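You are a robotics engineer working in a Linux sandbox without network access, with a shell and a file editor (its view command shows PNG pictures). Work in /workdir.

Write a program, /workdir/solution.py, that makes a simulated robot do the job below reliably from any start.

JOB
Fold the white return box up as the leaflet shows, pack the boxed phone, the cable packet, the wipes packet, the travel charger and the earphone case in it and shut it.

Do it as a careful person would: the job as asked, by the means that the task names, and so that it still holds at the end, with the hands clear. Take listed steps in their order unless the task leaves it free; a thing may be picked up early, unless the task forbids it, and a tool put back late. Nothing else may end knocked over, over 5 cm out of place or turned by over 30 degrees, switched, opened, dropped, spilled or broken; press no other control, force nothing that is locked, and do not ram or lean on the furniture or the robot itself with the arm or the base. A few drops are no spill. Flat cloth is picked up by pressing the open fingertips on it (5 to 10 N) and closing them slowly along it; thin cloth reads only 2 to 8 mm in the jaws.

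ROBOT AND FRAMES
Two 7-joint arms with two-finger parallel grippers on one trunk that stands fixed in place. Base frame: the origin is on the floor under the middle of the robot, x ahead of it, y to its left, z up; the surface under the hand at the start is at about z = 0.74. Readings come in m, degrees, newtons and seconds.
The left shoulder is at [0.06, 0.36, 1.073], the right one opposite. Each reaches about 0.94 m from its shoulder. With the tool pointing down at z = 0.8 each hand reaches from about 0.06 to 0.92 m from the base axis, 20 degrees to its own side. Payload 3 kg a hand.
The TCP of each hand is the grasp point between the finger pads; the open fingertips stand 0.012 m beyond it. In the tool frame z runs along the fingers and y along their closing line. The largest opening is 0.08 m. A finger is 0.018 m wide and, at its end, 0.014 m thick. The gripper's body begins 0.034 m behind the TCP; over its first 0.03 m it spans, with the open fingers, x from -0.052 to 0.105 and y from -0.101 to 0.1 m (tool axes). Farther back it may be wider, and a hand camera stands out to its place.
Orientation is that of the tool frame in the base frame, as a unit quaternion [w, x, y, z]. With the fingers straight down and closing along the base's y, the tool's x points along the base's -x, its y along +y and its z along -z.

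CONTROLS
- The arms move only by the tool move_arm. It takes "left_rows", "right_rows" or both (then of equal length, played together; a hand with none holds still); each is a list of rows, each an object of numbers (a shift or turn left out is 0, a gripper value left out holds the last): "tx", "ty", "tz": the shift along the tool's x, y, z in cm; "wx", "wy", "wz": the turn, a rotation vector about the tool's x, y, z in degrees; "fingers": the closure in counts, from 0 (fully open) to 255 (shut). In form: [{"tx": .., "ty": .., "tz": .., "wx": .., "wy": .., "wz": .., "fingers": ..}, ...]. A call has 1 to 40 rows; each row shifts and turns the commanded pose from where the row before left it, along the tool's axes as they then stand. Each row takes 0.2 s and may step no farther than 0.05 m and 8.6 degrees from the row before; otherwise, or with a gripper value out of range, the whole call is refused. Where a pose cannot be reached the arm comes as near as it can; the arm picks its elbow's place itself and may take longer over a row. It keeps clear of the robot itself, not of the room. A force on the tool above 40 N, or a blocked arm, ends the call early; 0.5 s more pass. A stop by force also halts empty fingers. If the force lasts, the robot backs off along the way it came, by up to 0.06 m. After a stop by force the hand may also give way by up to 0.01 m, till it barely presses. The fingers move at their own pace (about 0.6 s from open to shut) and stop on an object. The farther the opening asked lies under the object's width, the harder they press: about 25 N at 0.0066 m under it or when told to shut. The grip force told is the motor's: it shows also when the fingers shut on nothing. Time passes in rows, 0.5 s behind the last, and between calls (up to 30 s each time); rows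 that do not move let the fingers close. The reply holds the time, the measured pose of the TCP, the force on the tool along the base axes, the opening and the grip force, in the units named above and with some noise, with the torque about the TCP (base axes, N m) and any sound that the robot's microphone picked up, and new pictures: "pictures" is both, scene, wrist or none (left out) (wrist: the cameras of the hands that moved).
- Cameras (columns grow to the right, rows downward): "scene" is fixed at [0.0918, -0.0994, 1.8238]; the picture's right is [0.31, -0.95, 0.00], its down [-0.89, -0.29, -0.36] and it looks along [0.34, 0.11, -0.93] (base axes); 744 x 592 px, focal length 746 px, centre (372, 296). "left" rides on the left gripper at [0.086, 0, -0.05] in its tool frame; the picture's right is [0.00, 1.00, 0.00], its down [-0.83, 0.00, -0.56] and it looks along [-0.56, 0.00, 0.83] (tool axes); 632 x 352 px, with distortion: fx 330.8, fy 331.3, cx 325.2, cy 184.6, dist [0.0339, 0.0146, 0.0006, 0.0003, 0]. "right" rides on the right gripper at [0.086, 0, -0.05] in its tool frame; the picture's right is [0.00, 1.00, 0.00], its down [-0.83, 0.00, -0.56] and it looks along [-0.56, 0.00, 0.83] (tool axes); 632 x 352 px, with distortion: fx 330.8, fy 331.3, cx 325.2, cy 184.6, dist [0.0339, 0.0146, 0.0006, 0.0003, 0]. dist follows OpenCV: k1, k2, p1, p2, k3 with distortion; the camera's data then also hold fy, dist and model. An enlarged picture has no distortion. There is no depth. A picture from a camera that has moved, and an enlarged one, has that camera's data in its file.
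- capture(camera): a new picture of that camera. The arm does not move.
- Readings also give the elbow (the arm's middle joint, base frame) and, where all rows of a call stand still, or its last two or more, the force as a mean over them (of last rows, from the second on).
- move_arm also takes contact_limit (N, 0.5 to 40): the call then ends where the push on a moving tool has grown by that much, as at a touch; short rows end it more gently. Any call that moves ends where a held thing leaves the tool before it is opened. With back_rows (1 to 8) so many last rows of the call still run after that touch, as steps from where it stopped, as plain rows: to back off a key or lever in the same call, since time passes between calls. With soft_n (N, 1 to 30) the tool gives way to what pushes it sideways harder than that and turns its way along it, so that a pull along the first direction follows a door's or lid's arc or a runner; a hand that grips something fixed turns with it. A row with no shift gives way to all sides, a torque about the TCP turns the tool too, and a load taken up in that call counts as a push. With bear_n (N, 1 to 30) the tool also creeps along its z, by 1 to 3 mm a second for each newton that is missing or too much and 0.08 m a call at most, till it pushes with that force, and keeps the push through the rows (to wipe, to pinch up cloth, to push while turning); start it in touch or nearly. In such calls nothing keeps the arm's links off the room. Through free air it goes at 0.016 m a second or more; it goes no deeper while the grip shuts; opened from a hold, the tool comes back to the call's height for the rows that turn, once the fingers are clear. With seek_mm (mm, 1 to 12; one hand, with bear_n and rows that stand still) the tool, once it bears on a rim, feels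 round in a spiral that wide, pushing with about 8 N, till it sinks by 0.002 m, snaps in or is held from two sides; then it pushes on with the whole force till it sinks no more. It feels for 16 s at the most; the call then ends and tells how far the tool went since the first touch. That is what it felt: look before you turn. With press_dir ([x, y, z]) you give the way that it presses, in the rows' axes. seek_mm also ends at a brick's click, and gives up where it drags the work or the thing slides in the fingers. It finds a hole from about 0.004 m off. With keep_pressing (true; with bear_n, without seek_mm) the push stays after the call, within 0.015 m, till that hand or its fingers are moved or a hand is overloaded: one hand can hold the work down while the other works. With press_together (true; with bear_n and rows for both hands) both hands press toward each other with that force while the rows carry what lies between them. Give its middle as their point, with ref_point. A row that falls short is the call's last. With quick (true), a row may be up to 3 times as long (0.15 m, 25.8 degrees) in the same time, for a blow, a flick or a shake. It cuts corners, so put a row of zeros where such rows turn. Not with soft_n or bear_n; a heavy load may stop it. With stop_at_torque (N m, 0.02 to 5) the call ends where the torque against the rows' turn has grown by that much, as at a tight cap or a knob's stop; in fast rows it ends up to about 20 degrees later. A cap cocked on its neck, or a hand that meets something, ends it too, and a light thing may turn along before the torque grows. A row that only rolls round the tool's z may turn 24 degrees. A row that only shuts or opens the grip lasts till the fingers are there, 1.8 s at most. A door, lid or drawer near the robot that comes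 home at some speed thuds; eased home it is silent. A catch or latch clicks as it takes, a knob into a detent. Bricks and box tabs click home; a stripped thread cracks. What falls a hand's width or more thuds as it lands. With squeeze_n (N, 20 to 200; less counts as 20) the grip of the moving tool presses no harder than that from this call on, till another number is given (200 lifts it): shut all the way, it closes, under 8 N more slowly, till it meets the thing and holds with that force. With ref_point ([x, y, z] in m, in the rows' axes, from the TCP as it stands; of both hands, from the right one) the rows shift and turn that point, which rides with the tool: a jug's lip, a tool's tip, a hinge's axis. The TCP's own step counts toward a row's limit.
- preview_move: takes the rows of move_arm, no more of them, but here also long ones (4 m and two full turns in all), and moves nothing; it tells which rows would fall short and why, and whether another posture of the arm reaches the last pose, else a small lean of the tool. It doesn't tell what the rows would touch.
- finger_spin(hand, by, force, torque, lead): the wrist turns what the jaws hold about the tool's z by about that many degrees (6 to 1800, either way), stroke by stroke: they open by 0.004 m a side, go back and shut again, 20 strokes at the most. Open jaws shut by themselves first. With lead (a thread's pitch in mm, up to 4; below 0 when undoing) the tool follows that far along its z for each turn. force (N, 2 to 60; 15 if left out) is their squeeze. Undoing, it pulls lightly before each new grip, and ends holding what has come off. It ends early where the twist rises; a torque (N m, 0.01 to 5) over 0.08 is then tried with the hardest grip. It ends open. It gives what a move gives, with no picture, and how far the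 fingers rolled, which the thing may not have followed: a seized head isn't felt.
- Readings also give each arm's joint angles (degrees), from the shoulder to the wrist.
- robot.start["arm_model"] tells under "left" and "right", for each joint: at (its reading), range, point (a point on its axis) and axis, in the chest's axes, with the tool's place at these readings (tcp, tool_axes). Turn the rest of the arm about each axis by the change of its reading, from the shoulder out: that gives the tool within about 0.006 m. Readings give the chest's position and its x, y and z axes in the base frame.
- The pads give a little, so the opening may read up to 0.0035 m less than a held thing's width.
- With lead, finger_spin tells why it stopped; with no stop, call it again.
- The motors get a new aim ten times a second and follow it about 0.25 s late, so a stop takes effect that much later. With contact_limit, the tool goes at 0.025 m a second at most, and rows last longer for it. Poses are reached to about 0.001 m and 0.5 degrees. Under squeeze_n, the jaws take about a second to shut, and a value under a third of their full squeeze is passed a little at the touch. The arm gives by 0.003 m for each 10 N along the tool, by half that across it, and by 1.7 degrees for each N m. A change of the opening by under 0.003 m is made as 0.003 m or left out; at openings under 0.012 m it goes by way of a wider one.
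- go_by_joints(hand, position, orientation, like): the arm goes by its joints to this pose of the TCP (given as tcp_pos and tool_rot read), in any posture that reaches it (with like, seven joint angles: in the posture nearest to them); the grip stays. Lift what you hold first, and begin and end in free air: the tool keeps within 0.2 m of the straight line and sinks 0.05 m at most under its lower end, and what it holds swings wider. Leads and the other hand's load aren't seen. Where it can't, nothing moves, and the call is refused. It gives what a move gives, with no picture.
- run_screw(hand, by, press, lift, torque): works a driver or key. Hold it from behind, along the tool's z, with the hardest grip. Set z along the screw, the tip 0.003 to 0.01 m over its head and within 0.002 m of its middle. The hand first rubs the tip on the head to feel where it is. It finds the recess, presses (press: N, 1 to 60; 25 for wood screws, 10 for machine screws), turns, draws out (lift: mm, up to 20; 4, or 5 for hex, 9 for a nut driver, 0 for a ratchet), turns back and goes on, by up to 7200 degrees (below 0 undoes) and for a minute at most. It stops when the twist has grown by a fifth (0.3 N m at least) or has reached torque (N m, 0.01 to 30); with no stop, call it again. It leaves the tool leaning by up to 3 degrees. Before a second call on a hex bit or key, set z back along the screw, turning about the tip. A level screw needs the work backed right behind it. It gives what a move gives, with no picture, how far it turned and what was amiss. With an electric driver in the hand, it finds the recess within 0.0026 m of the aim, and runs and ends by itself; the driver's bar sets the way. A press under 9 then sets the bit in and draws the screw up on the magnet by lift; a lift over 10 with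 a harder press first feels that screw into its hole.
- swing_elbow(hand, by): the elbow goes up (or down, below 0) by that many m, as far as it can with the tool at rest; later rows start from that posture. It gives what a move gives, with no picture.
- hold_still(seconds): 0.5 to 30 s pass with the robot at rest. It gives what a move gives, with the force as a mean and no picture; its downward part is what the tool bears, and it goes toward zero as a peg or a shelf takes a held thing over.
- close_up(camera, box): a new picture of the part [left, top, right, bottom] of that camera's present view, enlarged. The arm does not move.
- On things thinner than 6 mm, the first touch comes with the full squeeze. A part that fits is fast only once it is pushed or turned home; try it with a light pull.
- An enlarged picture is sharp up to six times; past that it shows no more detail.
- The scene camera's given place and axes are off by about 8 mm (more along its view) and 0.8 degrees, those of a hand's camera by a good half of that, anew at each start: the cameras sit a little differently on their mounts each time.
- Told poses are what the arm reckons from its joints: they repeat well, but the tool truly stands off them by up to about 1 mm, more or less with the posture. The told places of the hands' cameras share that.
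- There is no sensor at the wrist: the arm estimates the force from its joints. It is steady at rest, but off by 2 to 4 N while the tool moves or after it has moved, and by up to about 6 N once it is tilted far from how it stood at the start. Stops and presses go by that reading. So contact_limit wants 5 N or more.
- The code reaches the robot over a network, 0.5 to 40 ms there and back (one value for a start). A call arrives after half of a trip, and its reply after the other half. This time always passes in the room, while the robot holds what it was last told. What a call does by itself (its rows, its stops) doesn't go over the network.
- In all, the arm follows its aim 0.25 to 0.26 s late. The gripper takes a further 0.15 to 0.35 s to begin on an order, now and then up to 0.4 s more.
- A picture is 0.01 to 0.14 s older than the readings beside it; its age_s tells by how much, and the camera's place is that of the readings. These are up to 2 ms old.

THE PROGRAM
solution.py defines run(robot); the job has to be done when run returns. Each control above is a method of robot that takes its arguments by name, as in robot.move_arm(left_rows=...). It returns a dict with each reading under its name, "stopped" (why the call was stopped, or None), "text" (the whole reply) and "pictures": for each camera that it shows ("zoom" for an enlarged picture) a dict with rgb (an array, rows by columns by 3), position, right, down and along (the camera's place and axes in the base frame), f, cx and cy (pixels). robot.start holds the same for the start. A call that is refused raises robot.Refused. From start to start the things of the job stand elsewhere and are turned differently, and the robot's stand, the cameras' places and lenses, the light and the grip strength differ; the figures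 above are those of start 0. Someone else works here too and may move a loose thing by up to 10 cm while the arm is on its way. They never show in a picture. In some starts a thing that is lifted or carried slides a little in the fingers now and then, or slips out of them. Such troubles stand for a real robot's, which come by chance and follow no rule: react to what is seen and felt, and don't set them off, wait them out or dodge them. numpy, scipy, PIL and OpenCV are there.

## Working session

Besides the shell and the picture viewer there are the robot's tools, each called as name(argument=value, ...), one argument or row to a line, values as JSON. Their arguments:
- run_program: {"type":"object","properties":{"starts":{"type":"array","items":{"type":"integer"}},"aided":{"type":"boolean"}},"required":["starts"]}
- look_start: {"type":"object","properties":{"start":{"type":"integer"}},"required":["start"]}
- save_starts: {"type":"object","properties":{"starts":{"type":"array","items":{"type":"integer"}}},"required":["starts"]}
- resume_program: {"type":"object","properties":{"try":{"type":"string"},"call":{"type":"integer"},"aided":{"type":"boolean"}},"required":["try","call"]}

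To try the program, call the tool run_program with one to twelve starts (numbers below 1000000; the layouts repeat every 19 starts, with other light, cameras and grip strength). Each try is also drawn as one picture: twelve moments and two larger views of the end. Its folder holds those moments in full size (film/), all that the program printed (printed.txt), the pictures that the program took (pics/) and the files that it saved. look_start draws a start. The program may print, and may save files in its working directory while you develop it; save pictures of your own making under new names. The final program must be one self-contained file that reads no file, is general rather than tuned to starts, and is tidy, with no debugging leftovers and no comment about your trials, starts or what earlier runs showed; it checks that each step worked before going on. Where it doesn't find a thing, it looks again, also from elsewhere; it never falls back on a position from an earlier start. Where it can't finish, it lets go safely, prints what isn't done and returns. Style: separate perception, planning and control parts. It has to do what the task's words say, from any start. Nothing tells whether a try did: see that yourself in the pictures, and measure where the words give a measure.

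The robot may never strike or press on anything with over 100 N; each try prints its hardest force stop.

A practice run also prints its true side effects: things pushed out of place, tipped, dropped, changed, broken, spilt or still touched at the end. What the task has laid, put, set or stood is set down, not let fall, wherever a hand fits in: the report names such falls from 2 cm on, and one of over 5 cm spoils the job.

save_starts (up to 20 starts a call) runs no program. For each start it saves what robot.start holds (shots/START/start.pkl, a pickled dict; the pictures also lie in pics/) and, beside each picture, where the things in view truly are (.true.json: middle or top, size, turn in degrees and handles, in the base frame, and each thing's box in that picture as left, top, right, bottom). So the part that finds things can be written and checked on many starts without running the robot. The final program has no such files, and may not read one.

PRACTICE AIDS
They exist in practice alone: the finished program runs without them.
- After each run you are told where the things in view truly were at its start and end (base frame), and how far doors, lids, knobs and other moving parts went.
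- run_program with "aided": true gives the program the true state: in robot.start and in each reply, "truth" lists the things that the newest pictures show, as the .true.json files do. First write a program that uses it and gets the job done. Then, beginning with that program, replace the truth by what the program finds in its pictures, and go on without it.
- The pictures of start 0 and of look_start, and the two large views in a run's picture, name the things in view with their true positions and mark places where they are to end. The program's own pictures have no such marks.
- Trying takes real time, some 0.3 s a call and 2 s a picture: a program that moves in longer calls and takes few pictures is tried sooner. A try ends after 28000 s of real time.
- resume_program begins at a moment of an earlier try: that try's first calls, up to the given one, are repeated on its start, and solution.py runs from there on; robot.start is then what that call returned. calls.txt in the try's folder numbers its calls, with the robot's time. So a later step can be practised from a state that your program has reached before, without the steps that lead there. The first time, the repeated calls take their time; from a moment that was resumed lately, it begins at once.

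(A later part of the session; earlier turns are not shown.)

```bash
cd /workdir/dev; cat src/0_head.py src/1_models.py src/2_arm.py
```

```text
"""Fold the white return box as its leaflet shows, pack five things in it and shut it.

Lengths are in metres and angles in degrees. The box frame has its origin on the table under the
middle of the box's floor, x across the box, y toward the lid and z up.
"""
import itertools
from collections import namedtuple

import cv2
import numpy as np
from scipy.optimize import least_squares
from scipy.spatial.transform import Rotation

# ======================================================================================
# Geometry
# ======================================================================================

MM = 0.001
X, Y, UP = np.eye(3)
TABLE_Z = 0.74
HANDS = ('left', 'right')
SIDE = {'left': 1, 'right': -1}
OTHER = {'left': 'right', 'right': 'left'}


class Failed(Exception):
    """A step did not work."""


def vec(*values):
    return np.array(values, float)


def unit(v):
    return np.asarray(v, float) / np.linalg.norm(v)


def cos_sin(angle):
    return np.cos(np.radians(angle)), np.sin(np.radians(angle))


def wrap(angle, period=360):
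    return (angle + period / 2) % period - period / 2


def ramp(value, low, high):
    """0 up to `low`, 1 from `high` on, and linear between."""
    return float(np.clip((value - low) / (high - low), 0, 1))


def turn(axis, angle):
    """Matrix of a turn about a unit axis."""
    x, y, z = axis
    k = np.array([[0, -z, y], [z, 0, -x], [-y, x, 0]])
    c, s = cos_sin(angle)
    return np.eye(3) + s * k + (1 - c) * k @ k


def from_rotvec(v):
    return Rotation.from_rotvec(np.radians(v)).as_matrix()


def to_rotvec(matrix):
    return np.degrees(Rotation.from_matrix(matrix).as_rotvec())


def edge_normals(polygon):
    """Outward unit normals of the edges of a convex polygon, each from a corner to the next."""
    along = np.roll(polygon, -1, 0) - polygon
    normals = np.column_stack([along[:, 1], -along[:, 0]]) / np.linalg.norm(along, axis=1)[:, None]
    return normals * np.sign(((polygon - polygon.mean(0)) * normals).sum(1))[:, None]


def outside(points, polygon):
    """About how far points lie outside a convex polygon in the xy plane; below 0 inside."""
    normals = edge_normals(polygon[:, :2])
    return (points[..., :2] @ normals.T - (polygon[:, :2] * normals).sum(1)).max(-1)


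def polygon_gap(a, b):
    """About how far two convex polygons in the xy plane lie apart; below 0 where they overlap."""
    def one_way(p, q):
        normals = edge_normals(p[:, :2])
        return ((q[:, :2] @ normals.T).min(0) - (p[:, :2] * normals).sum(1)).max()
    return max(one_way(a, b), one_way(b, a))


def rectangle(x0, x1, y0, y1):
    return np.array([[x0, y0, 0], [x1, y0, 0], [x1, y1, 0], [x0, y1, 0]], float)


class Frame(namedtuple('Frame', 'x y yaw')):
    """A place and heading on the table."""

    @property
    def origin(self):
        return vec(self.x, self.y, TABLE_Z)

    @property
    def axes(self):
        return turn(UP, self.yaw)

    def to_base(self, points):
        return np.asarray(points) @ self.axes.T + self.origin

    def from_base(self, points):
        return (np.asarray(points) - self.origin) @ self.axes


# ======================================================================================
# Models: the box and the things to pack
# ======================================================================================

BOARD = 3 * MM
Panel = namedtuple('Panel', 'parent hinge out outline')


def blank_panels():
    """The panels of the flat blank. Each folds up about a hinge that lies across its `out`."""
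    def panel(parent, hinge, out, outline):
        return Panel(parent, vec(*hinge, 1.5) * MM, out, np.array(outline, float) * MM)

    def strip(parent, y0, y1, w0, w1):
        return panel(parent, (0, y0), Y * np.sign(y1 - y0), [(-w0, y0), (w0, y0), (w1, y1), (-w1, y1)])

    panels = {'floor': strip(None, -81.5, 81.5, 101.5, 101.5),
              'front': strip('floor', -81.5, -134.5, 103.5, 103.5),
              'top': strip('front', -134.5, -141, 99.5, 99.5),
              'inner': strip('top', -141, -192.5, 99, 96),
              'back': strip('floor', 81.5, 134.5, 102, 102),
              'lid': strip('back', 134.5, 288, 98, 98),
              'flap': strip('lid', 288, 332.5, 92.5, 80.5)}
    side = np.array([(101.5, -79), (154.5, -79), (154.5, 79), (101.5, 79)])
    ear = np.array([(105.5, 78), (153, 78), (153, 118), (143, 138), (105.5, 138)])
    wing = np.array([(97, 141), (106, 142.5), (114, 148), (122, 155.5), (132, 170.5), (142.5, 189),
                     (142.5, 263.5), (97, 281)])
    for k in (1, -1):
        panels['side', k] = panel('floor', (k * 101.5, 0), k * X, side * (k, 1))
        panels['wing', k] = panel('lid', (k * 97, 0), k * X, wing * (k, 1))
        for end in (1, -1):
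            panels['ear', k, end] = panel(('side', k), (0, end * 78), end * Y, ear * (k, end))
    return panels


def rim_samples(panels, spacing=5 * MM):
    """Points along the panels' cut edges and hinges: panel, place, outward way, and the hinge if on one."""
    samples = {}
    for name, panel in panels.items():
        points, normals, hinges = [], [], []
        meeting = [n for n, p in panels.items() if p.parent == name] + ([name] if panel.parent else [])
        corners = panel.outline
        for a, b, normal in zip(corners, np.roll(corners, -1, 0), edge_normals(corners)):
            count = max(1, int(np.linalg.norm(b - a) / spacing))
            on = [n for n in meeting if all(abs((vec(*c, 0) - panels[n].hinge) @ panels[n].out) < 2 * MM
                                            for c in (a, b))]
            for share in (np.arange(count) + 0.5) / count:
                point = a + (b - a) * share
                on_tab = name == 'inner' and normal[1] < -0.9 and 0.039 < abs(point[0]) < 0.073
                points.append((*(point + normal * 3 * MM * on_tab), BOARD / 2))
                normals.append((*normal, 0))
                hinges.append(on[0] if on else None)
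        samples[name] = np.array(points), np.array(normals), hinges
    return samples


PANELS = blank_panels()
RIMS = rim_samples(PANELS)


def family(*names):
    """These panels and all that hang on them."""
    found = set(names)
    for name, panel in PANELS.items():
        if panel.parent in found:
            found.add(name)
    return found


class Box(namedtuple('Box', 'frame folds')):
    """The box's place and its fold angles by panel; 'tip' is how far the tray rears up about its back hinge."""

    def fold(self, name):
        return self.folds.get(name, 0.0)

    def moved(self, frame):
        return Box(frame, self.folds)

    def folded(self, folds):
        return Box(self.frame, {**self.folds, **folds})

    def placements(self):
        """For each panel the turn and shift that take it from the flat blank to the base frame."""
        placed = {}
        for name, panel in PANELS.items():
            if panel.parent is None:
                axes, origin = self.frame.axes, self.frame.origin
                hinge, bend = PANELS['back'].hinge, turn(X, -self.fold('tip'))
            else:
                axes, origin = placed[panel.parent]
                angle = self.fold(name) + (self.fold('tip') if name == 'back' else 0)
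                hinge, bend = panel.hinge, turn(np.cross(panel.out, UP), angle)
            placed[name] = axes @ bend, origin + axes @ (hinge - bend @ hinge)
        return placed

    def points(self, panels=PANELS):
        """Points on these panels and along their rims, in the base frame."""
        placed = self.placements()
        rims = {name: RIMS[name][0] for name in panels}
        return np.concatenate([np.vstack([rim, *np.linspace(rim[::3], rim.mean(0), 4)[1:3]]) @ placed[name][0].T
                               + placed[name][1] for name, rim in rims.items()])


class Thing(namedtuple('Thing', 'size corner edge tests')):
    """A block with rounded corners and edges, and tests for its warmth, green and light against the table's."""

    def footprint(self, frame, margin=0.0):
        length, width = self.size[:2] / 2 + margin
        return frame.to_base(rectangle(-length, length, -width, width))

    def points(self, frame):
        """Points along the rim of its top, in the base frame."""
        corners = self.footprint(frame) + UP * self.size[2]
        return np.linspace(corners, np.roll(corners, 1, 0), 16).reshape(-1, 3)

    def core(self):
        """Points whose hull, grown by the edge radius, is its shape."""
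        arc = np.column_stack([*cos_sin(np.linspace(0, 90, 5)), np.zeros(5)]) * (self.corner - self.edge)
        octant = arc + self.size / 2 - vec(self.corner, self.corner, self.edge)
        return np.concatenate([octant * k for k in itertools.product((-1, 1), repeat=3)]) + UP * self.size[2] / 2


def black(limit):
    """A test for black; the lower the limit, the less shadow passes it."""
    return lambda warm, green, light: (light + 1.5 * warm < limit) & (light < 0) & (warm > -0.9) & (np.abs(green) < 0.25)


THINGS = {
    'wipes packet': Thing(vec(55, 40, 18) * MM, MM, MM, [lambda warm, green, light: (green > 0.28) & (warm < 0)]),
    'earphone case': Thing(vec(54, 42, 22) * MM, 13 * MM, 5 * MM,
                           [lambda warm, green, light: (green < -0.15) & (warm > -0.65) & (light > -0.8)]),
    'travel charger': Thing(vec(46, 34, 22) * MM, 2 * MM, 2 * MM, [black(limit) for limit in (-0.7, -0.9, -1.2)]),
    'cable packet': Thing(vec(80, 34, 20) * MM, MM, MM, [lambda warm, green, light: (warm > 0.5) & (green > 0.05)]),
    'boxed phone': Thing(vec(132, 58, 17) * MM, MM, MM, [lambda warm, green, light: (warm < -0.8) & (np.abs(green) < 0.3)])}
BOARD_WARMTH = -0.44
LEAFLET_WIDTH, LEAFLET_HEIGHT, LEAFLET_DEPTH = 0.42, 0.27, 0.125


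class Room(namedtuple('Room', 'near right left leaflet')):
    """The bare table's near, right and left bounds (a wall stands on the right) and the leaflet's foot."""

    def inset(self, points):
        """How far points lie within the bare table."""
        return np.min([points[..., 0] - self.near, points[..., 1] - self.right, self.left - points[..., 1]], 0)

    def bears(self, place):
        """Whether a thing may lie there."""
        return self.inset(place) > -0.02 and self.leaflet_gap(place) > 0

    def leaflet_gap(self, points):
        """About how far points lie from the leaflet, which stands like a tent."""
        x, y, z = np.moveaxis(self.leaflet.from_base(points), -1, 0)
        slope = (np.abs(x - LEAFLET_DEPTH) - LEAFLET_DEPTH) * LEAFLET_HEIGHT + z * LEAFLET_DEPTH
        gaps = np.array([slope / np.hypot(LEAFLET_HEIGHT, LEAFLET_DEPTH), np.abs(y) - LEAFLET_WIDTH / 2])
        beside = np.where(gaps.min(0) > 0, np.hypot(*gaps), gaps.max(0))
        return np.maximum(beside, z - LEAFLET_HEIGHT)


# ======================================================================================
# Models: the arm and the hand
# ======================================================================================

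OPEN = 0.08
TIP = 12.4 * MM  # how far the fingertips stand beyond the TCP
HALF_FINGER, FINGER_THICKNESS = 9 * MM, 13.5 * MM
CAMERA_ON_TOOL = vec(0.086, 0, -0.05), np.column_stack([Y, unit((-0.83, 0, -0.56)), unit((-0.56, 0, 0.83))])

# The right arm with all joints at zero, from its shoulder; the left arm is its mirror image.
SHOULDER = vec(0.06, -0.36, 1.073)
JOINT_POINTS = SHOULDER + np.array([(0, 0, 0), (0, 0, 0), (0, 0, 0.316), (0.0825, 0, 0.316), (0, 0, 0.7), (0, 0, 0.7),
                                    (-0.088, 0, 0.807)])
JOINT_AXES = np.array([UP, Y, UP, Y, UP, Y, UP])
# The third and fourth ranges are cut short of where the shoulder and the elbow lose a freedom.
JOINT_RANGES = np.array([(-164, 164), (-99, 99), (-84, 84), (27, 176), (-164, 164), (-33, 179), (-209, 119)])
TCP_AT_ZERO = SHOULDER + vec(-0.088, 0, 0.907)
CAPSULES = [(2, (0, 0, 90), (0, 0, 250), 60), (3, (82, -60, 316), (82, 60, 316), 60),  # link, ends, radius in mm
            (4, (0, 0, 390), (0, 0, 490), 60), (4, (0, 80, 500), (0, 80, 660), 35), (5, (0, -10, 700), (0, 70, 700), 52),
            (5, (0, 0, 700), (-88, 0, 700), 50), (5, (-88, 0, 655), (-88, 0, 775), 46),
            (6, (-88, -72, 835), (-88, 72, 835), 31), (6, (-88, -85, 856), (-88, 85, 856), 18),
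            (6, (-120, 0, 843), (0, 0, 843), 20)]
BALL_LINKS = np.repeat([capsule[0] for capsule in CAPSULES], 6)
BALL_RADII = np.repeat([capsule[3] for capsule in CAPSULES], 6) * MM
BALL_CENTRES = SHOULDER + np.concatenate([np.linspace(a, b, 6) for _, a, b, _ in CAPSULES]) * MM


class Pose(namedtuple('Pose', 'position axes opening', defaults=(None, None, None))):
    """A pose of the TCP with the jaws' opening; what is None stays as it was."""

    def shifted(self, by):
        return self._replace(position=self.position + by)

    def at_height(self, z):
        return self._replace(position=vec(*self.position[:2], z))

    def opened(self, opening):
        return self._replace(opening=opening)

    def to_base(self, frame):
        return Pose(None if self.position is None else frame.to_base(self.position),
                    None if self.axes is None else frame.axes @ self.axes, self.opening)

    def from_base(self, frame):
        return Pose(frame.from_base(self.position), frame.axes.T @ self.axes, self.opening)

    def tip_corners(self):
        half = self.opening / 2 + FINGER_THICKNESS
        return self.position + (rectangle(-HALF_FINGER, HALF_FINGER, -half, half) + UP * TIP) @ self.axes.T

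    def gap(self, points):
        """How near the hand and its fingers come to any of these points."""
        half = self.opening / 2 / MM
        blocks = np.array([(-21, 21, 0, 101, -62, -34), (-31, 31, 0, 101, -100, -62), (-52, -28, 0, 16, -84, -44),
                           (31, 107, 0, 13, -80, -46), (-9, 9, half, half + 16, -12, 12.4),
                           (-10, 10, half, half + 26, -34, -12)]) * MM
        local = (points - self.position) @ self.axes
        local[:, 1] = np.abs(local[:, 1])
        beyond = np.maximum(blocks[:, None, ::2] - local, local - blocks[:, None, 1::2])
        return np.where(beyond.max(-1) > 0, np.linalg.norm(beyond.clip(0), axis=-1), beyond.max(-1)).min()


STILL = Pose()


def tool(camera, lean=None, angle=0):
    """Tool axes with the fingers down, the camera toward `camera` and the hand leaning toward `lean`."""
    axes = np.column_stack([camera, np.cross(-UP, camera), -UP])
    return axes if lean is None else turn(np.cross(UP, lean), angle) @ axes


class Posture:
    """One arm at given joint angles."""

    def __init__(self, hand, joints):
        self.hand, self.joints = hand, np.array(joints, float)
        self.mirror = vec(1, -SIDE[hand], 1)
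        turns, shifts = [np.eye(3)], [np.zeros(3)]
        for point, bend in zip(JOINT_POINTS, from_rotvec(JOINT_AXES * self.joints[:, None])):
            shifts.append(shifts[-1] + turns[-1] @ (point - bend @ point))
            turns.append(turns[-1] @ bend)
        self.turns, self.shifts = np.array(turns[1:]), np.array(shifts[1:])
        self.pivots = np.einsum('nij,nj->ni', self.turns, JOINT_POINTS) + self.shifts

    @classmethod
    def solve(cls, hand, pose):
        """A plain posture that reaches a pose, or None."""
        x, y, _ = pose.position * vec(1, -SIDE[hand], 1) - SHOULDER
        bearing = np.degrees(np.arctan2(y, x))
        roll = bearing - np.degrees(np.arctan2(SIDE[hand] * pose.axes[1, 0], -pose.axes[0, 0]))
        return cls(hand, [bearing, 15, 0, 120, 0, 45, wrap(roll + 45) - 45]).toward(pose)

    @classmethod
    def all_for(cls, hand, pose):
        """The postures that reach a pose within the joints' ranges, as the elbow swings either way."""
        plain = cls.solve(hand, pose)
        found = [plain] if plain else []
        for sign in (1, -1) if plain else ():
            posture, onward = plain, sign * plain.self_motion()
            for _ in range(22):
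                motion = posture.self_motion()
                onward = motion * np.sign(motion @ onward)
                posture = cls(hand, posture.joints + 12 * onward).toward(pose)
                if not posture or abs(posture.twist) > 90:
                    break
                found.append(posture)
        found = [cls(hand, [*posture.joints[:6], wrap(posture.joints[6] + 45) - 45]) for posture in found]
        return [posture for posture in found if posture.play() > 0]

    @property
    def twist(self):
        """The upper arm's turn about itself, which swings the elbow outward."""
        return self.joints[2]

    @property
    def tcp(self):
        return self.turns[-1] @ TCP_AT_ZERO + self.shifts[-1]

    def pose(self, opening=OPEN):
        return Pose(self.tcp * self.mirror, self.turns[-1] * np.outer(self.mirror, self.mirror), opening)

    def jacobian(self):
        spins = np.einsum('nij,nj->ni', self.turns, JOINT_AXES)
        return np.vstack([np.cross(spins, self.tcp - self.pivots).T, 0.3 * spins.T])

    def self_motion(self):
        """The way in which the joints can turn with the tool at rest."""
        return np.linalg.svd(self.jacobian())[2][-1]

    def toward(self, pose):
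        """The posture that the least joint motion leads to at a pose, as in the arm itself; None if it is too far."""
        position, axes = pose.position * self.mirror, pose.axes * np.outer(self.mirror, self.mirror)
        posture = self
        for _ in range(25):
            error = np.append(position - posture.tcp, 0.3 * np.radians(to_rotvec(axes @ posture.turns[-1].T)))
            if np.abs(error).max() < 3e-4:
                return posture
            jacobian = posture.jacobian()
            step = jacobian.T @ np.linalg.solve(jacobian @ jacobian.T + 1e-4 * np.eye(6), error)
            posture = Posture(self.hand, posture.joints + np.degrees(step) * min(1, 0.4 / np.abs(step).max()))
        return None

    def play(self):
        """How far the joints are from their limits."""
        return min((self.joints - JOINT_RANGES[:, 0]).min(), (JOINT_RANGES[:, 1] - self.joints).min())

    def ease(self):
        """How freely the tool can move in its worst direction: 0 where the arm has lost a freedom."""
        return np.linalg.svd(self.jacobian(), compute_uv=False)[-1]

    def balls(self):
        """The centres of the balls, of BALL_RADII, that cover the arm."""
        return (np.einsum('nij,nj->ni', self.turns[BALL_LINKS], BALL_CENTRES) + self.shifts[BALL_LINKS]) * self.mirror
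```

```bash
cd /workdir/dev; cat src/4_plan.py
```

```text
# ======================================================================================
# Planning: ways for the arms
# ======================================================================================

TIGHT = -0.012  # the least margin that the arms may still move with
OUTLOOKS = [(0.45, 0.33, 1.15, 0), (0.36, 0.25, 1.2, 10), (0.33, 0.3, 1.1, 0), (0.42, 0.2, 1.25, 0)]


def outlook(hand, number=0):
    """A pose high over the hand's own side of the table, to look from and to wait in."""
    x, y, z, lean = OUTLOOKS[number]
    return Pose(vec(x, SIDE[hand] * y, z), tool(-X, X, lean), OPEN)


def heading(hand, axes):
    """Tool axes as a turn about the vertical, within the range that the hand's wrist covers, and the rest."""
    across = np.cross(axes[:, 2], -UP)
    upright = from_rotvec(across / max(np.linalg.norm(across), 1e-9) * np.degrees(np.arccos(min(1, -axes[2, 2])))) @ axes
    middle = 180 - 80 * SIDE[hand]
    angle = middle + wrap(np.degrees(np.arctan2(upright[1, 0], upright[0, 0])) - middle)
    return angle, turn(UP, -angle) @ axes


def interpolate(hand, start, poses, step=0.04):
    """The way through these poses in steps that each make one row."""
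    rows = []
    for pose in poses:
        end = Pose(*(old if new is None else new for old, new in zip(start[:2], pose)), pose.opening)
        (first, rest), (last, new_rest) = heading(hand, start.axes), heading(hand, end.axes)
        tilt = to_rotvec(rest.T @ new_rest)
        count = max(np.linalg.norm(end.position - start.position) / step, np.hypot(np.linalg.norm(tilt), last - first) / 8)
        for share in np.linspace(0, 1, max(1, int(np.ceil(count - 1e-6))) + 1)[1:]:
            rows.append(Pose(start.position + (end.position - start.position) * share,
                             turn(UP, first + (last - first) * share) @ rest @ from_rotvec(tilt * share), end.opening))
        start = end
    return rows


def clear_height(place, obstacles, radius=0.15, under=0.055):
    """How high the TCP must be at a place for the hand, and all that hangs `under` it within `radius`, to be clear."""
    distance = np.linalg.norm(obstacles[:, :2] - place[:2], axis=1)
    return max(obstacles[distance < radius, 2].max(initial=TABLE_Z + 0.005) + under,
               obstacles[distance < 0.125, 2].max(initial=TABLE_Z) - 0.02)


def from_above(poses, obstacles):
    """These poses with the way down to the first and the way up from the last."""
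    first, last = (pose.at_height(max(clear_height(pose.position, obstacles), pose.position[2]))
                   for pose in (poses[0], Pose(poses[-1].position)))
    return [first, *poses, last]


def joint_steps(postures, step):
    """The way through these postures, with no joint turning farther than `step` at a time."""
    return [Posture(a.hand, joints) for a, b in zip(postures, postures[1:])
            for joints in np.linspace(a.joints, b.joints, 2 + int(np.abs(b.joints - a.joints).max() / step))[1:]]


class Planner:
    """Finds postures and ways that keep the arms off the wall, the leaflet and each other.

    Each comes with its margin: the room to spare, which is below 0 where there is less than is wanted.
    """

    def __init__(self, room):
        self.room = room

    def clearance(self, posture, other):
        balls = posture.balls()
        gaps = np.linalg.norm(balls[:, None] - other.balls(), axis=2) - BALL_RADII[:, None] - BALL_RADII
        return min((gaps - np.where(np.outer(BALL_LINKS == 6, BALL_LINKS == 6), 0.01, 0.024)).min(),
                   (balls[:, 1] - BALL_RADII).min() - self.room.right - 0.008,
                   (self.room.leaflet_gap(balls) - BALL_RADII).min())

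    def follow(self, posture, rows, other, enough):
        """The least margin on the way through these rows, down to `enough`; a degree at a joint counts as 2 mm."""
        least = np.inf
        for row in rows:
            posture = posture.toward(row)
            if not posture:
                return -np.inf
            least = min(least, self.clearance(posture, other), (posture.play() - 8) * 2 * MM, (posture.ease() - 0.06) * 0.1)
            if least < enough:
                break
        return least

    def posture_for(self, hand, poses, other=None, twist=0):
        """The posture in which to begin these poses, as near `twist` as leaves room for them all, and its margin."""
        other = other or Posture.solve(OTHER[hand], outlook(OTHER[hand]))
        rows, best = poses[:1], (None, 2 * TIGHT)
        for row in interpolate(hand, poses[0], poses, 0.02):
            if np.abs(row.position - rows[-1].position).max() > 0.008 or np.abs(row.axes - rows[-1].axes).max() > 0.05:
                rows.append(row)
        for posture in sorted(Posture.all_for(hand, poses[0]), key=lambda posture: abs(posture.twist - twist)):
            margin = min(0, self.follow(posture, rows, other, best[1] + MM / 2))
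            if margin > best[1] + MM / 2 or margin == 0:
                best = posture, margin
            if margin == 0:
                break
        return best

    def room_for(self, hand, poses, other=None):
        return self.posture_for(hand, poses, other)[1]

    def trip(self, start, end, other, obstacles):
        """Postures for the empty hand to pass on the way from one to another, and the margin on that way."""
        def margin(posture):
            pose, balls = posture.pose(), posture.balls()
            near = obstacles[np.linalg.norm(obstacles - pose.position, axis=1) < 0.3]
            gaps = [pose.gap(near), (np.linalg.norm(near[::5, None] - balls, axis=2) - BALL_RADII).min()] if len(near) else []
            tips = pose.tip_corners()
            return min(self.clearance(posture, other), self.room.leaflet_gap(tips).min() - 0.01,
                       tips[:, 2].min() - TABLE_Z - 0.03, pose.position[0] - 0.25, min(gaps, default=1) - 0.02)

        def detours():
            yield []
            for shift in (UP * 0.06, vec(-0.05, 0, 0.06), vec(0, 0.08 * SIDE[start.hand], 0.06), vec(-0.05, 0, 0.15)):
                first, last = (posture.toward(posture.pose().shifted(shift)) for posture in (start, end))
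                yield from ([first], [last], [first, last])
            hub = Pose(vec(min(0.52, self.room.leaflet.x - 0.2), SIDE[start.hand] * 0.26, TABLE_Z + 0.25), end.pose().axes)
            for posture in sorted(Posture.all_for(start.hand, hub), key=lambda posture: abs(posture.twist))[:12:2]:
                yield from ([posture], [start.toward(start.pose().shifted(UP * 0.06)), posture])

        wanted, best = min(0, margin(start) - 2 * MM, margin(end) - 2 * MM), (None, -np.inf)
        for detour in detours():
            if all(posture and posture.play() > 2 for posture in detour):
                way = [start, *detour, end]
                least = min(map(margin, joint_steps(way, 5))) - wanted
                best = max(best, (way, least), key=lambda choice: choice[1])
                if least >= 0:
                    break
        return best


# ======================================================================================
# Planning: the folds, in the box frame
# ======================================================================================

BACK_HINGE = vec(0, 81.5, 1.5) * MM
WALL, LID = 53 * MM, 153.5 * MM


def way(angle):
    """The unit vector that rises from +y by this angle."""
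    return vec(0, *cos_sin(angle))


def touching(point, axes, edge=(0, 0), opening=None):
    """The pose that puts a spot of the fingertips, given by its tool x and y, on a point."""
    return Pose(point - axes @ vec(*edge, TIP), axes, opening)


def pressing(point, axes):
    """The pose that puts the lowest line of the open fingertips on a point."""
    corners = Pose(np.zeros(3), axes, OPEN).tip_corners()
    return Pose(point - corners[corners[:, 2] < corners[:, 2].min() + 1e-4].mean(0), axes, OPEN)


class Edge(namedtuple('Edge', 'hinge out width camera')):
    """A panel as a hand meets it: a point of its hinge, its way out and width, and where the camera faces."""

    def pad(self, reach, height, lean=2.5, opening=OPEN):
        """The pose with the end of the outer finger's pad that far from the hinge and that high."""
        axes = tool(self.camera, self.out, lean)
        side = np.sign(axes[:, 1] @ self.out)
        return touching(self.hinge + self.out * reach + UP * height, axes, (0, side * opening / 2), opening)

    def lift(self, slack, squeeze, table, top):
        """The arc that raises the panel by friction, pressing `squeeze` into its edge at first, and the way back."""
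        def arc(angle, press, low, lean=2.5):
            c, s = cos_sin(angle)
            return self.pad(slack + (self.width - press) * c, table + (self.width - press) * s - low, lean)

        angles = list(np.degrees(vec(0, 4, 8, 13, 18) * MM / self.width))
        angles += list(np.linspace(angles[-1], top, 6)[1:])
        up = [arc(a, squeeze * (1 - ramp(a, 20, 55)), (2.5 + 4 * ramp(a, 0, 45)) * MM, 2.5 + 12 * ramp(a, 15, 60))
              for a in angles]
        back = [arc(a, -gap * MM, 6 * MM) for a, gap in ((top - 12, 0), (top / 2, 3), (top / 3, 7))]
        return up + [STILL] * 5 + back

    def behind(self, angle):
        """Reach and height of a fingertip that pushes the panel to this angle from outside."""
        c, s = cos_sin(angle)
        if angle <= 90:
            return self.width * c + 1.5 * MM, max(self.width * s - 9.5 * MM, 3 * MM)
        arm = self.width - 11 * MM
        return arm * c + 1.5 * MM * s, 1.5 * MM + arm * s - 1.5 * MM * c

    def bend(self, angle):
        """The pose that pushes the panel to this angle with a pad, or with the fingers' side if they face that way."""
        reach, height = self.behind(angle)
        if self.camera @ self.out < 0.5:
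            return self.pad(reach, height, 0)
        return touching(self.hinge + self.out * reach + UP * height, tool(self.camera), (-HALF_FINGER, 0), 0.04)


class Hold(namedtuple('Hold', 'y z camera lean force twist watch')):
    """Where and how hard the open fingertips press the box down, and at which y the other hand watches.

    The hand leans toward its camera's side.
    """

    def pose(self, rise=0.0):
        """The pose at the spot; `rise` swings the spot up about the back hinge."""
        point = BACK_HINGE + turn(X, rise) @ (vec(0, self.y, self.z) - BACK_HINGE)
        return pressing(point, tool(self.camera, self.camera, self.lean))


ON_FLOOR = Hold(0, BOARD, Y, 25, 22, 55, -0.13)
ON_REAR_FLOOR = Hold(0.04, BOARD, Y, 25, 24, 55, -0.13)
ON_LID = Hold(0.165, BOARD, Y, 15, 25, 40, -0.13)
ON_LID_HINGE = Hold(0.139, BOARD, -Y, 25, 26, 55, 0.29)
ON_LID_ROOT = Hold(0.159, BOARD, -Y, 25, 26, 55, 0.29)
ON_WALL = Hold(-0.078, 0.057, -Y, 0, 28, 45, 0.16)
ON_WALL_LEANING = Hold(-0.08, 0.056, -Y, 35, 25, 30, 0.18)


def side_edge(k, y):
    return Edge(vec(k * 0.1015, y, 0), k * X, WALL, -Y)


def wing_edge(k, y):
    return Edge(vec(k * 0.097, y, 0), k * X, 0.0455, Y)


def flap_edge(camera):
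    return Edge(vec(0, 0.288, 0), Y, 0.045, camera)


def inner_edge(camera):
    return Edge(vec(0, -0.138, 0), -Y, 0.055, camera)


def ear_paths(k, end, start, cramped, top=153):
    """Fold an ear in with the inner finger while the outer one backs the side wall: way in, last pose, way out.

    Close to the robot, where the arm is `cramped`, the hand leans over the box at first.
    """
    opening, height, wall = 0.054, 0.02, 0.1025

    def contact(angle):
        c, s = cos_sin(angle)
        arm = 0.051 - 0.007 * ramp(angle, 0, 100)  # sliding toward the hinge keeps the ear's foot off the board
        return wall - arm * s + 1.5 * MM * c, 0.078 + arm * c + 1.5 * MM * s + HALF_FINGER

    def push(angle):
        x, y = contact(angle)
        axes = tool(end * Y, k * X, 11 * (1 - ramp(angle, 60, 100)))
        axes = turn(end * X, 12 * cramped * (1 - ramp(angle, 0, 40))) @ axes
        point = vec(k * (x + FINGER_THICKNESS * (1 - ramp(angle, 80, 100))), end * y, height)
        width = opening - 0.034 * (1 - ramp(angle, 0, 50))
        return touching(point, axes, (0, -np.sign(axes[0, 1] * k) * width / 2), width)

    x, y = contact(top)
    last = Pose(vec(k * (x + wall + MM) / 2, end * y, height + TIP), tool(end * Y), opening)
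    first = push(start).shifted(k * X * 0.008)
    way_in = [first.at_height(0.085), first] + [push(angle) for angle in np.linspace(start + 10, 115, 11)] + [last]
    way_out = [push(angle) for angle in np.linspace(115, 70, 4)] + [Pose(push(70).position + UP * 0.06, last.axes)]
    return way_in, last.opened(wall + MM - x), way_out


def front_paths(near):
    """Stand the lifted inner wall up and close in on it; then carry the front wall upright by it, and back a little."""
    edge = inner_edge(near)

    def stand(angle, opening=OPEN):
        c, s = cos_sin(angle)
        return edge.pad(edge.width * c + 1.5 * MM, max(edge.width * s - 0.017, 2 * MM), opening=opening)

    def carry(angle):
        c, s = cos_sin(angle)
        return Pose(vec(0, -0.0815 - 0.0575 * c, 0.055 * s + 0.036 + TIP), tool(near))

    way_in = [edge.pad(edge.width + 6 * MM, 2 * MM)] + [stand(angle) for angle in np.linspace(10, 85, 8)]
    way_in += [STILL] * 2 + [stand(85, opening) for opening in np.linspace(0.07, 0.02, 6)] + [carry(0).opened(0.012)]
    return way_in, [carry(angle) for angle in np.linspace(0, 88, 12)], [carry(75), carry(60)]


def roll_path(near):
    """Push the front wall upright and roll the inner wall over the ears, until both stand between the fingers."""
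    def finger(y, z, opening):
        return touching(vec(0, y - opening / 2, z), tool(near), opening=opening)

    def raised(angle, back=0.0):
        c, s = cos_sin(angle)
        return finger(-0.097 - 0.1115 * c - 1.5 * MM * s - back, max(0.1115 * s - 0.0145, 0.014), 0)

    def rolled(angle, wall, top, opening):
        _, y, z = (vec(0, -0.0815, 0.0015) + WALL * way(180 - wall) + 6.5 * MM * way(180 - wall - top)
                   + 1.5 * MM * way(180 - angle))
        c, s = cos_sin(angle)
        if angle <= 90:
            arm = 0.036 + 0.007 * angle / 90
            return finger(y + arm * s - FINGER_THICKNESS, z + arm * c, opening)
        arm = 0.0295 + 0.0115 * ramp(angle, 90, 140)
        return finger(y + arm * s, z + arm * c, opening)

    stations = [(15, 72, 10, 20), (30, 80, 10, 44), (45, 85, 10, 44), (60, 87, 10, 44), (70, 88, 15, 44),
                (80, 88, 15, 44), (90, 88, 15, 44), (100, 88, 20, 44), (110, 88, 25, 44), (120, 88, 30, 44),
                (130, 88, 40, 40), (140, 88, 50, 34), (150, 88, 60, 28), (165, 89, 70, 20)]
    path = [raised(35, 6 * MM).at_height(0.142), raised(35, 6 * MM)] + [raised(angle) for angle in np.linspace(35, 75, 5)]
    for i, (angle, wall, top, opening) in enumerate(stations):
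        path += [rolled(angle, wall, top, opening * MM)] + [STILL] * (2 if i in (3, 6, 9, 11, 13) else 0)
    return path + [finger(-0.0783, 0.016, 0)]


def lid_point(back, lid, along):
    """The point of the lid's outer face that lies this far from its hinge, at these folds."""
    return BACK_HINGE + WALL * way(back) + along * way(back + lid) + 1.5 * MM * way(back + lid - 90)


def stand_path(box, top):
    """Get the fingers' side under the lid's far end and swing it up about the back hinge, to this angle."""
    root = lid_point(box.fold('back'), box.fold('lid'), LID)
    slope = box.fold('back') + box.fold('lid') + box.fold('flap')
    upright = slope > 60  # an upright flap would catch behind the hand's body, unless the hand leans away from it
    end = (root if upright else root + 0.0445 * way(slope)) - BACK_HINGE
    radius, first = np.linalg.norm(end), np.degrees(np.arctan2(end[2], end[1]))

    def arc(angle, inward=0.0):
        lean = 12 + (22 if upright else 6) * (1 - ramp(angle, 30, 70))
        point = BACK_HINGE + (radius - inward) * way(angle)
        below = min(0.022 - 0.009 * upright * (1 - ramp(angle, 45, 75)), point[2] - 0.009)
        return touching(point - below * way(90 - lean), tool(Y, Y, lean), (-HALF_FINGER, 0), 0.06)

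    start = arc(first).shifted(Y * 0.018)
    rise = [arc(angle, 4 * MM * (1 - ramp(angle, 20, 50))) for angle in np.linspace(first + 3, top, 16)]
    return [start.at_height(start.position[2] + 0.08), start, arc(first), arc(first, 4 * MM)] + rise


def crease_path(folds):
    """Push the lid with the fingers' side through these pairs of back and lid folds."""
    return [touching(lid_point(back, lid, 0.132), tool(Y, Y, 12), (-HALF_FINGER, 0)) for back, lid in folds]


def on_lid(near, back, lid, along, lean, inner=False):
    """The open hand astride the back wall, its leading fingertip on the lid by its outer or inner edge."""
    axes = tool(near, Y, lean)
    half = OPEN / 2 + (0 if inner else FINGER_THICKNESS)
    return touching(lid_point(back, lid, along), axes, (0, -np.sign(axes[1, 1]) * half), OPEN)


def caliper(near, lid):
    """One fingertip holds the lid at this fold while the other finger backs the back wall."""
    c, s = cos_sin(lid)
    return on_lid(near, 90, lid, (OPEN * cos_sin(97 - lid)[0] - 2 * MM + 1.5 * MM * c) / s, 97 - lid, inner=True)


def on_flap(lid, flap):
    """The front hand's fingertips against the flap's outer face."""
    root = BACK_HINGE + WALL * UP + LID * way(90 + lid)
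    point = root + (0.032 - 0.005 * ramp(lid, 60, 75)) * way(90 + lid + flap) + 1.5 * MM * way(lid + flap)
    return touching(point, tool(-Y, -Y, 35), (-HALF_FINGER, 0), 0.06)


# ======================================================================================
# Planning: the work place, and where the things are taken and put
# ======================================================================================

BLANK = np.array([(99, -196), (155, -138), (155, 138), (143, 264), (81, 333),
                  (-81, 333), (-143, 264), (-155, 138), (-155, -138), (-99, -196)]) @ np.eye(2, 3) * MM

# Where a thing goes: the jaws close over its length (0) or width (1), along the box's x or y, `offset` from its middle.
Slot = namedtuple('Slot', 'x y span closing offset')
SLOTS = {'wipes packet': Slot(-20 * MM, -37 * MM, 1, X, 0),
         'earphone case': Slot(-68.5 * MM, -15.5 * MM, 0, Y, 0),
         'travel charger': Slot(71 * MM, 21 * MM, 0, Y, 0),
         'cable packet': Slot(48.5 * MM, -25.5 * MM, 1, Y, -10 * MM),
         'boxed phone': Slot(-22 * MM, 43 * MM, 1, Y, 0)}
GRIP_HEIGHT = 8.5 * MM  # of the fingertips over a thing's foot


def slot_frame(name, frame):
    """A packed thing's frame, for the box at `frame`; it may as well lie turned by 180 degrees."""
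    slot = SLOTS[name]
    yaw = 90 * ((slot.closing @ Y > 0.5) == (slot.span == 0))
    return Frame(*frame.to_base(vec(slot.x, slot.y, 0))[:2], frame.yaw + yaw)


def work_frame(room, now):
    """Where to fold: square between the hands, with room for them before the leaflet.

    The near panels' edges either lie well on the table or stand well over its edge.
    """
    yaw = 180 * round(now.yaw / 180)
    y = -0.035 * np.sign(cos_sin(yaw)[0])
    hand = vec(0, y, TABLE_Z + 0.045) + np.outer(np.linspace(-0.15, 0.15, 9), Y)
    xs = [x for x in np.arange(room.near + 0.168, 0.61, 0.003) if room.leaflet_gap(hand + X * (x + 0.255)).min() > 0.002]
    return Frame(min(xs, key=lambda x: abs(x - max(0.53, room.near + 0.185)), default=room.near + 0.132), y, yaw)


def frames_between(start, end, count):
    return [Frame(*values) for values in np.linspace(start, (end.x, end.y, start.yaw + wrap(end.yaw - start.yaw)), count)]


def cage(k, cameras, gap):
    """Shut fingers in two opposite inner corners of the flat blank, for the front hand and the lid hand."""
    poses = []
    for corner, out, camera in zip(((k * 0.099, -0.138), (-k * 0.098, 0.281)), ((k, -1), (-k, 1)), cameras):
        axes = tool(camera)
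        half = np.abs(axes @ vec(HALF_FINGER, FINGER_THICKNESS, 0))[:2]
        poses.append(touching(vec(*(corner + (half + gap) * out), MM), axes, opening=0))
    return poses


def cage_way(pose, frames):
    """A hand's way into its corner from where it can look, along with the blank, and out."""
    return ([pose.shifted(UP * 0.09).opened(OPEN).to_base(frames[0])] + [pose.to_base(frame) for frame in frames]
            + [pose.shifted(UP * 0.05).to_base(frames[-1])])


class Grip(namedtuple('Grip', 'hand pose width')):
    """How a hand holds a thing: its pose in the thing's frame, and the width between the jaws."""

    def at(self, frame, height=0.0):
        return self.pose.to_base(frame).shifted(UP * height)


def grips(name, frame, hand, spans, offset=0.0, leans=(0,)):
    """Grips on a thing that lies at `frame`; one that leans does so to or from the shoulder, or from the wall."""
    size = THINGS[name].size
    home = frame.from_base(SHOULDER * vec(1, -SIDE[hand], 1)) * vec(1, 1, 0)
    for lean, span, k in itertools.product(leans, spans, (1, -1)):
        across = (Y, X)[span]
        for toward in [unit(home), across * np.sign(across @ home), -unit(home), Y @ frame.axes] if lean else [X]:
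            pose = Pose(across * offset, tool(k * across, toward, lean), min(OPEN, size[span] + 0.024))
            tips = pose.tip_corners()[:, 2]
            pose = pose.shifted(UP * ((3 * MM if lean else GRIP_HEIGHT) - tips.min()))
            if size[span] < OPEN - 0.015 and pose.opened(size[span] - 0.027).tip_corners()[:, 2].max() < size[2] - 4 * MM:
                yield Grip(hand, pose, size[span])


def carry_path(way_points, grip, thing, obstacles):
    """Poses along a way that hold the thing as low as it and the hand safely clear the obstacles."""
    radius = np.linalg.norm(thing.size[:2]) / 2 + np.linalg.norm(grip.pose.position[:2]) + 0.015
    rows = interpolate(grip.hand, way_points[0], way_points, 0.025)
    heights = [clear_height(row.position, obstacles, radius, grip.pose.position[2] + 0.012) for row in rows]
    heights = [max(h - 0.025 * max(0, abs(i - j) - 1) for j, h in enumerate(heights)) for i in range(len(rows))]
    return [row.at_height(height).opened(None) for row, height in zip(rows, heights)]


def carry_ways(room, box, grip, thing, start, end, obstacles):
    """Ways to carry a thing, straight or past a side of the box: the low and short ones first."""
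    middle = interpolate(grip.hand, start, [end], 0.02)
    middle = middle[len(middle) // 2]
    corners = [box.frame.to_base(vec(k * 0.19, y, 0)) for k in (1, -1) for y in (0.08, 0.2)]
    routes = [[start, end]] + [[start, middle._replace(position=c), end] for c in corners if room.inset(c) > 0.04]
    paths = [carry_path(route, grip, thing, obstacles) for route in routes]
    return sorted(paths, key=lambda path: sum(pose.position[2] - TABLE_Z for pose in path[:-1])
                  + 10 * max(pose.position[2] for pose in path))


def parking_places(room, name, frame, zones):
    """Free places for a thing, clear of these polygons and unlike each other; the near and handy ones come first."""
    def cost(place):
        return (np.hypot(place.x - frame.x, place.y - frame.y) + abs(place.yaw - frame.yaw) / 1500
                + 2 * max(0, place.x - 0.66) + 2 * max(0, 0.42 - place.x) + 2 * max(0, room.right + 0.2 - place.y))

    yaws = [frame.yaw] + [frame.yaw + wrap(yaw - frame.yaw, 180) for yaw in (0, 90)]
    grid = itertools.product(np.arange(room.near, 0.8, 0.015), np.arange(room.right + 0.13, room.left, 0.015), yaws)
    given = []
    for place in sorted((Frame(*values) for values in grid), key=cost):
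        corners = THINGS[name].footprint(place)
        if (room.inset(corners).min() > 0.015 and room.leaflet_gap(corners).min() > 0.06
                and all(polygon_gap(corners, zone) > 0.042 for zone in zones)
                and all(np.hypot(p.x - place.x, p.y - place.y) > 0.05 or p.yaw != place.yaw for p in given)):
            given.append(place)
            yield place
```

```bash
cd /workdir/dev; cat src/5_arms.py src/6_work.py
```

```text
# ======================================================================================
# Control: the arms
# ======================================================================================

def row_between(start, end):
    shift, twist = (end.position - start.position) @ start.axes * 100, to_rotvec(start.axes.T @ end.axes)
    row = dict(zip(('tx', 'ty', 'tz', 'wx', 'wy', 'wz'), map(float, (*shift, *twist))))
    if end.opening is not None:
        row['fingers'] = int(round(255 * (1 - np.clip(end.opening / OPEN, 0, 1))))
    return row


class Arms:
    """Moves the hands through poses in the base frame and keeps the latest readings."""

    def __init__(self, robot):
        self.robot, self.readings, self.clicks = robot, robot.start, 0
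        self.aims = {hand: self.pose(hand) for hand in HANDS}

    def call(self, control, **arguments):
        try:
            reply = getattr(self.robot, control)(**arguments)
        except self.robot.Refused as refusal:
            raise Failed('%s was refused: %s' % (control, refusal))
        self.readings = {**self.readings, **reply}
        self.clicks += reply['text'].count('click')
        return reply

    def pose(self, hand):
        axes = Rotation.from_quat(np.roll(self.readings[hand + '_tool_rot'], -1)).as_matrix()
        return Pose(vec(*self.readings[hand + '_tcp_pos']), axes, self.readings[hand + '_gripper_width'])

    def posture(self, hand):
        return Posture(hand, self.readings[hand + '_joint angles'])

    def force(self, hand):
        return vec(*self.readings[hand + '_ft_force'])

    def picture(self, hand):
        return self.call('capture', camera=hand)['pictures'][hand]

    def wait(self, seconds):
        self.call('hold_still', seconds=seconds)

    def attempt(self, ways, step=0.04, **options):
        """Move the hands together through their poses; return why they stopped early, or None."""
        poses = {hand: interpolate(hand, self.aims[hand], ways[hand], step) for hand in ways}
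        count = max(map(len, poses.values()))
        for first in range(0, count, 40):
            for hand in ways:
                part = (poses[hand] + poses[hand][-1:] * count)[first:min(count, first + 40)]
                options[hand + '_rows'] = [row_between(*pair) for pair in zip([self.aims[hand]] + part, part)]
                self.aims[hand] = part[-1].opened(None)
            reply = self.call('move_arm', **options)
            reason = reply['stopped'] or ('out of reach' if 'out of reach' in reply['text'] else None)
            if reason:
                self.aims = {hand: self.pose(hand).opened(None) for hand in HANDS}
                return reason
        return None

    def move(self, ways, step=0.04, **options):
        reason = self.attempt(ways, step, **options)
        if reason:
            raise Failed('the %s hand stopped: %s' % (' or '.join(ways), reason))

    def swing(self, way, pose):
        """Take an arm by its joints through postures, the last of which puts the hand at `pose`."""
        hand, postures = way[0].hand, joint_steps(way, 50)
        if pose.opening is not None and abs(pose.opening - self.pose(hand).opening) > 2 * MM:
            self.move({hand: [STILL.opened(pose.opening)]})
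        for posture in postures:
            aim = pose if posture is postures[-1] else posture.pose()
            quaternion = np.roll(Rotation.from_matrix(aim.axes).as_quat(), 1)
            reply = self.call('go_by_joints', hand=hand, position=aim.position.tolist(),
                              orientation=quaternion.tolist(), like=posture.joints.tolist())
            self.aims[hand] = (self.pose(hand) if reply['stopped'] else aim).opened(None)
            if reply['stopped']:
                raise Failed('the %s arm stopped: %s' % (hand, reply['stopped']))


# ======================================================================================
# Control: skills that all steps share
# ======================================================================================

class Worker:
    """Keeps what is known of the table, and looks, travels and holds the box down."""

    def __init__(self, robot):
        self.arms = Arms(robot)
        self.eyes = Eyes(self.arms)
        self.room = self.planner = self.box = self.held = None
        self.things, self.packed = {}, []
        self.expected = {}  # the folds that are being worked on, with the angles that they should get

    @property
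    def front_hand(self):
        return 'left' if abs(wrap(self.box.frame.yaw)) > 90 else 'right'

    @property
    def lid_hand(self):
        return OTHER[self.front_hand]

    @property
    def near(self):
        """The box's x or -x, whichever points toward the robot."""
        return X * SIDE[self.front_hand]

    def insist(self, what, action, done=None, tries=3):
        """Do the action until it goes through and, if there is a test for that, until it is done."""
        for _ in range(tries):
            if done and done():
                return
            try:
                action()
                if not done:
                    return
            except Failed as failure:
                print('Trouble %s: %s.' % (what, failure))
                self.let_go()
        if not (done and done()):
            raise Failed('no success in %s' % what)

    # ---- moving ----

    def in_base(self, poses):
        return [pose.to_base(self.box.frame) for pose in poses]

    def go(self, hand, poses, **options):
        """Move through poses given in the box frame."""
        self.arms.move({hand: self.in_base(poses)}, **options)

    def here(self, hand):
        return self.arms.pose(hand).from_base(self.box.frame)

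    def felt(self, hand):
        return self.arms.force(hand) @ self.box.frame.axes

    def floor_under(self, frame):
        """How high a thing at this frame lies over the table."""
        x, y, _ = self.box.frame.from_base(frame.origin)
        return BOARD if abs(x) < 0.1 and abs(y) < 0.08 else 0.0

    def obstacles(self, apart=None):
        """Points on the box and on the things, but for one."""
        things = [THINGS[name].points(frame) + UP * self.floor_under(frame)
                  for name, frame in self.things.items() if name != apart]
        folding = [self.box.folded(self.expected).points(family(*self.expected))] if self.expected else []
        return np.concatenate([self.box.points(set(PANELS) - {'floor'}), *folding, *things])

    def rise(self, hand):
        """Take the hand straight up until it is clear of what is near."""
        aim, now = self.arms.aims[hand], self.arms.pose(hand)
        height = clear_height(now.position, self.obstacles())
        if aim.position[2] < height - 5 * MM:
            self.arms.move({hand: [Pose(now.position + UP * 2 * MM), Pose(now.position).at_height(height)]})

    def travel(self, hand, poses, twist=0):
        """Go through free air to above the first of these poses, into a posture that suits them all."""
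        obstacles, other = self.obstacles(), self.arms.posture(OTHER[hand])
        poses = from_above(poses, obstacles)
        posture, margin = self.planner.posture_for(hand, poses, other, twist)
        if margin < TIGHT:
            raise Failed('the %s arm has no room there' % hand)
        self.rise(hand)
        way, margin = self.planner.trip(self.arms.posture(hand), posture, other, obstacles)
        if margin < TIGHT:
            raise Failed('the %s arm finds no way there' % hand)
        self.arms.swing(way, poses[0])

    def approach(self, hand, poses, twist=30):
        """Travel to above the first of these poses in the box frame."""
        self.travel(hand, self.in_base([pose for pose in poses if pose.position is not None]), twist)

    def visit(self, hand, pose, twist=0):
        """Travel to a pose in free air, unless the hand is there."""
        now = self.arms.pose(hand)
        if np.linalg.norm(now.position - pose.position) > 0.012 or np.abs(now.axes - pose.axes).max() > 0.05:
            self.travel(hand, [pose], twist)

    def retire(self, hand, number=0):
        self.visit(hand, outlook(hand, number))

    def watch(self, hand, spot=None):
        """Go to where the hand's camera sees the box from the hand's own side, or a raised lid from the near side."""
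        spot, box = spot or self.held, self.box.folded(self.expected)
        slope = box.fold('back') + box.fold('lid')
        place, camera = (-0.13 * Y, -Y) if hand == self.front_hand else ((spot.watch if spot else 0.2) * Y, Y)
        if hand == self.lid_hand and slope > 12:
            place, camera = (spot.watch if spot else 0.18) * Y + 0.04 * self.near, self.near
        height = max(0.16, self.obstacles()[:, 2].max() - TABLE_Z + 0.06)
        self.visit(hand, Pose(place + UP * height, tool(camera), OPEN).to_base(self.box.frame), 30)

    def let_go(self):
        """Open both hands and take them up, clear of everything."""
        self.forget_hold()
        for hand in HANDS:
            opening = self.arms.pose(hand).opening
            self.arms.attempt({hand: [STILL.opened(min(OPEN, opening + 0.012))]})
            self.rise(hand)

    # ---- looking ----

    def sight_nearby(self, view, name):
        """A sighting of a thing not far from where it was, or None."""
        frame = self.things[name]
        return sight_thing(view, name, lambda place: np.linalg.norm(place - frame.origin) < 0.16 and self.room.bears(place),
                           self.floor_under(frame))

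    def notice(self, view):
        """Note where the things on the table lie, as far as this view shows them whole."""
        for name in self.things:
            if name not in self.packed:
                seen = self.sight_nearby(view, name)
                if seen and seen.whole > 0.9:
                    self.things[name] = seen.frame

    def look(self, *hands):
        """Find the box anew from where these hands are, and if need be from other places."""
        guess = self.box.folded(self.expected)
        springy = ['back', 'lid'] * ('back' in guess.folds and not guess.fold('tip'))
        angles = {name: (self.box.fold(name), guess.fold(name)) for name in [*self.expected, *springy]}
        spans = {name: (min(pair) - 10, max(pair) + 12) for name, pair in angles.items()}
        views, start = [self.eyes.view(hand) for hand in hands], self.here(hands[0]).opened(OPEN)
        for shift in (self.near * 0.07 + UP * 0.06, -self.near * 0.06 + UP * 0.06, UP * 0.16, None):
            found = locate_box(views, guess, spans)
            if found:
                self.box, self.expected = found, {}
                return self.notice(views[0])
            other = self.arms.posture(OTHER[hands[0]])
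            if shift is not None and self.planner.room_for(hands[0], self.in_base([start.shifted(shift)]), other) >= 0:
                self.approach(hands[0], [start.shifted(shift)])
                views.append(self.eyes.view(hands[0]))
        raise Failed('the box is not in sight')

    def inspect(self, spot=None):
        """Look at the box with both hands, each from its own side."""
        self.release()
        for hand in (self.lid_hand, self.front_hand):
            self.watch(hand, spot if spot and hand != self.holder(spot) else None)
        self.look(self.lid_hand, self.front_hand)

    # ---- holding the box down ----

    def holder(self, spot):
        return self.lid_hand if spot.camera[1] > 0 else self.front_hand

    def hold(self, spot):
        """Press the box down with one hand, watched by the other, which is returned."""
        def stayed():
            self.look(worker)
            return np.linalg.norm(self.box.frame.origin - frame.origin) < 8 * MM

        hand = self.holder(spot)
        worker = OTHER[hand]
        for _ in range(3):
            if self.held is not spot:
                self.inspect(spot)
                frame = self.box.frame
                self.approach(hand, [spot.pose()], spot.twist)
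                if stayed():
                    self.press(hand, spot)
                    if not stayed():
                        self.release()
            if self.held is spot:
                return worker
        raise Failed('the box does not stay under the hand')

    def press(self, hand, spot):
        pose = spot.pose()
        rise = self.box.fold('back') + 10 if spot is ON_LID_ROOT else 0
        way_down = [spot.pose(angle).shifted(UP * 0.012) for angle in np.linspace(rise, 0, 1 + int(rise / 8))]
        self.go(hand, [way_down[0].at_height(self.here(hand).position[2]), way_down[0].shifted(UP * 0.03)])
        self.go(hand, way_down + [pose.shifted(UP * 5 * MM)], contact_limit=12)
        self.go(hand, [pose.shifted(UP * MM)])
        before = self.felt(hand)
        pose = pose.shifted(-UP * 6 * MM)
        self.go(hand, [pose], step=3.5 * MM)
        push = self.felt(hand) - before
        deeper = np.clip((spot.force - push[2]) / max(push[2], 8) * 6 * MM, -3 * MM, 7 * MM)
        self.go(hand, [pose.shifted(vec(*push[:2] / 4000, -deeper))], step=3 * MM)
        if (self.felt(hand) - before)[2] < spot.force / 2:
            raise Failed('the hand does not bear on the box')
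        self.held = spot
        if spot is ON_LID_ROOT and 'back' in self.box.folds:
            self.box = self.box.folded({'tip': self.box.fold('back') + 1, 'back': 0, 'lid': 1})

    def forget_hold(self):
        """Once the hand is off, a tray that has reared up drops back and raises the lid instead."""
        self.held = None
        if self.box.fold('tip'):
            self.box = self.box.folded({'back': self.box.fold('tip'), 'lid': 8, 'tip': 0})

    def release(self):
        """Take the holding hand off the box and back to its own side."""
        if self.held:
            hand, lid_was_down = self.holder(self.held), self.box.fold('tip')
            self.forget_hold()
            if lid_was_down:
                self.watch(self.lid_hand)
            self.watch(hand)
```

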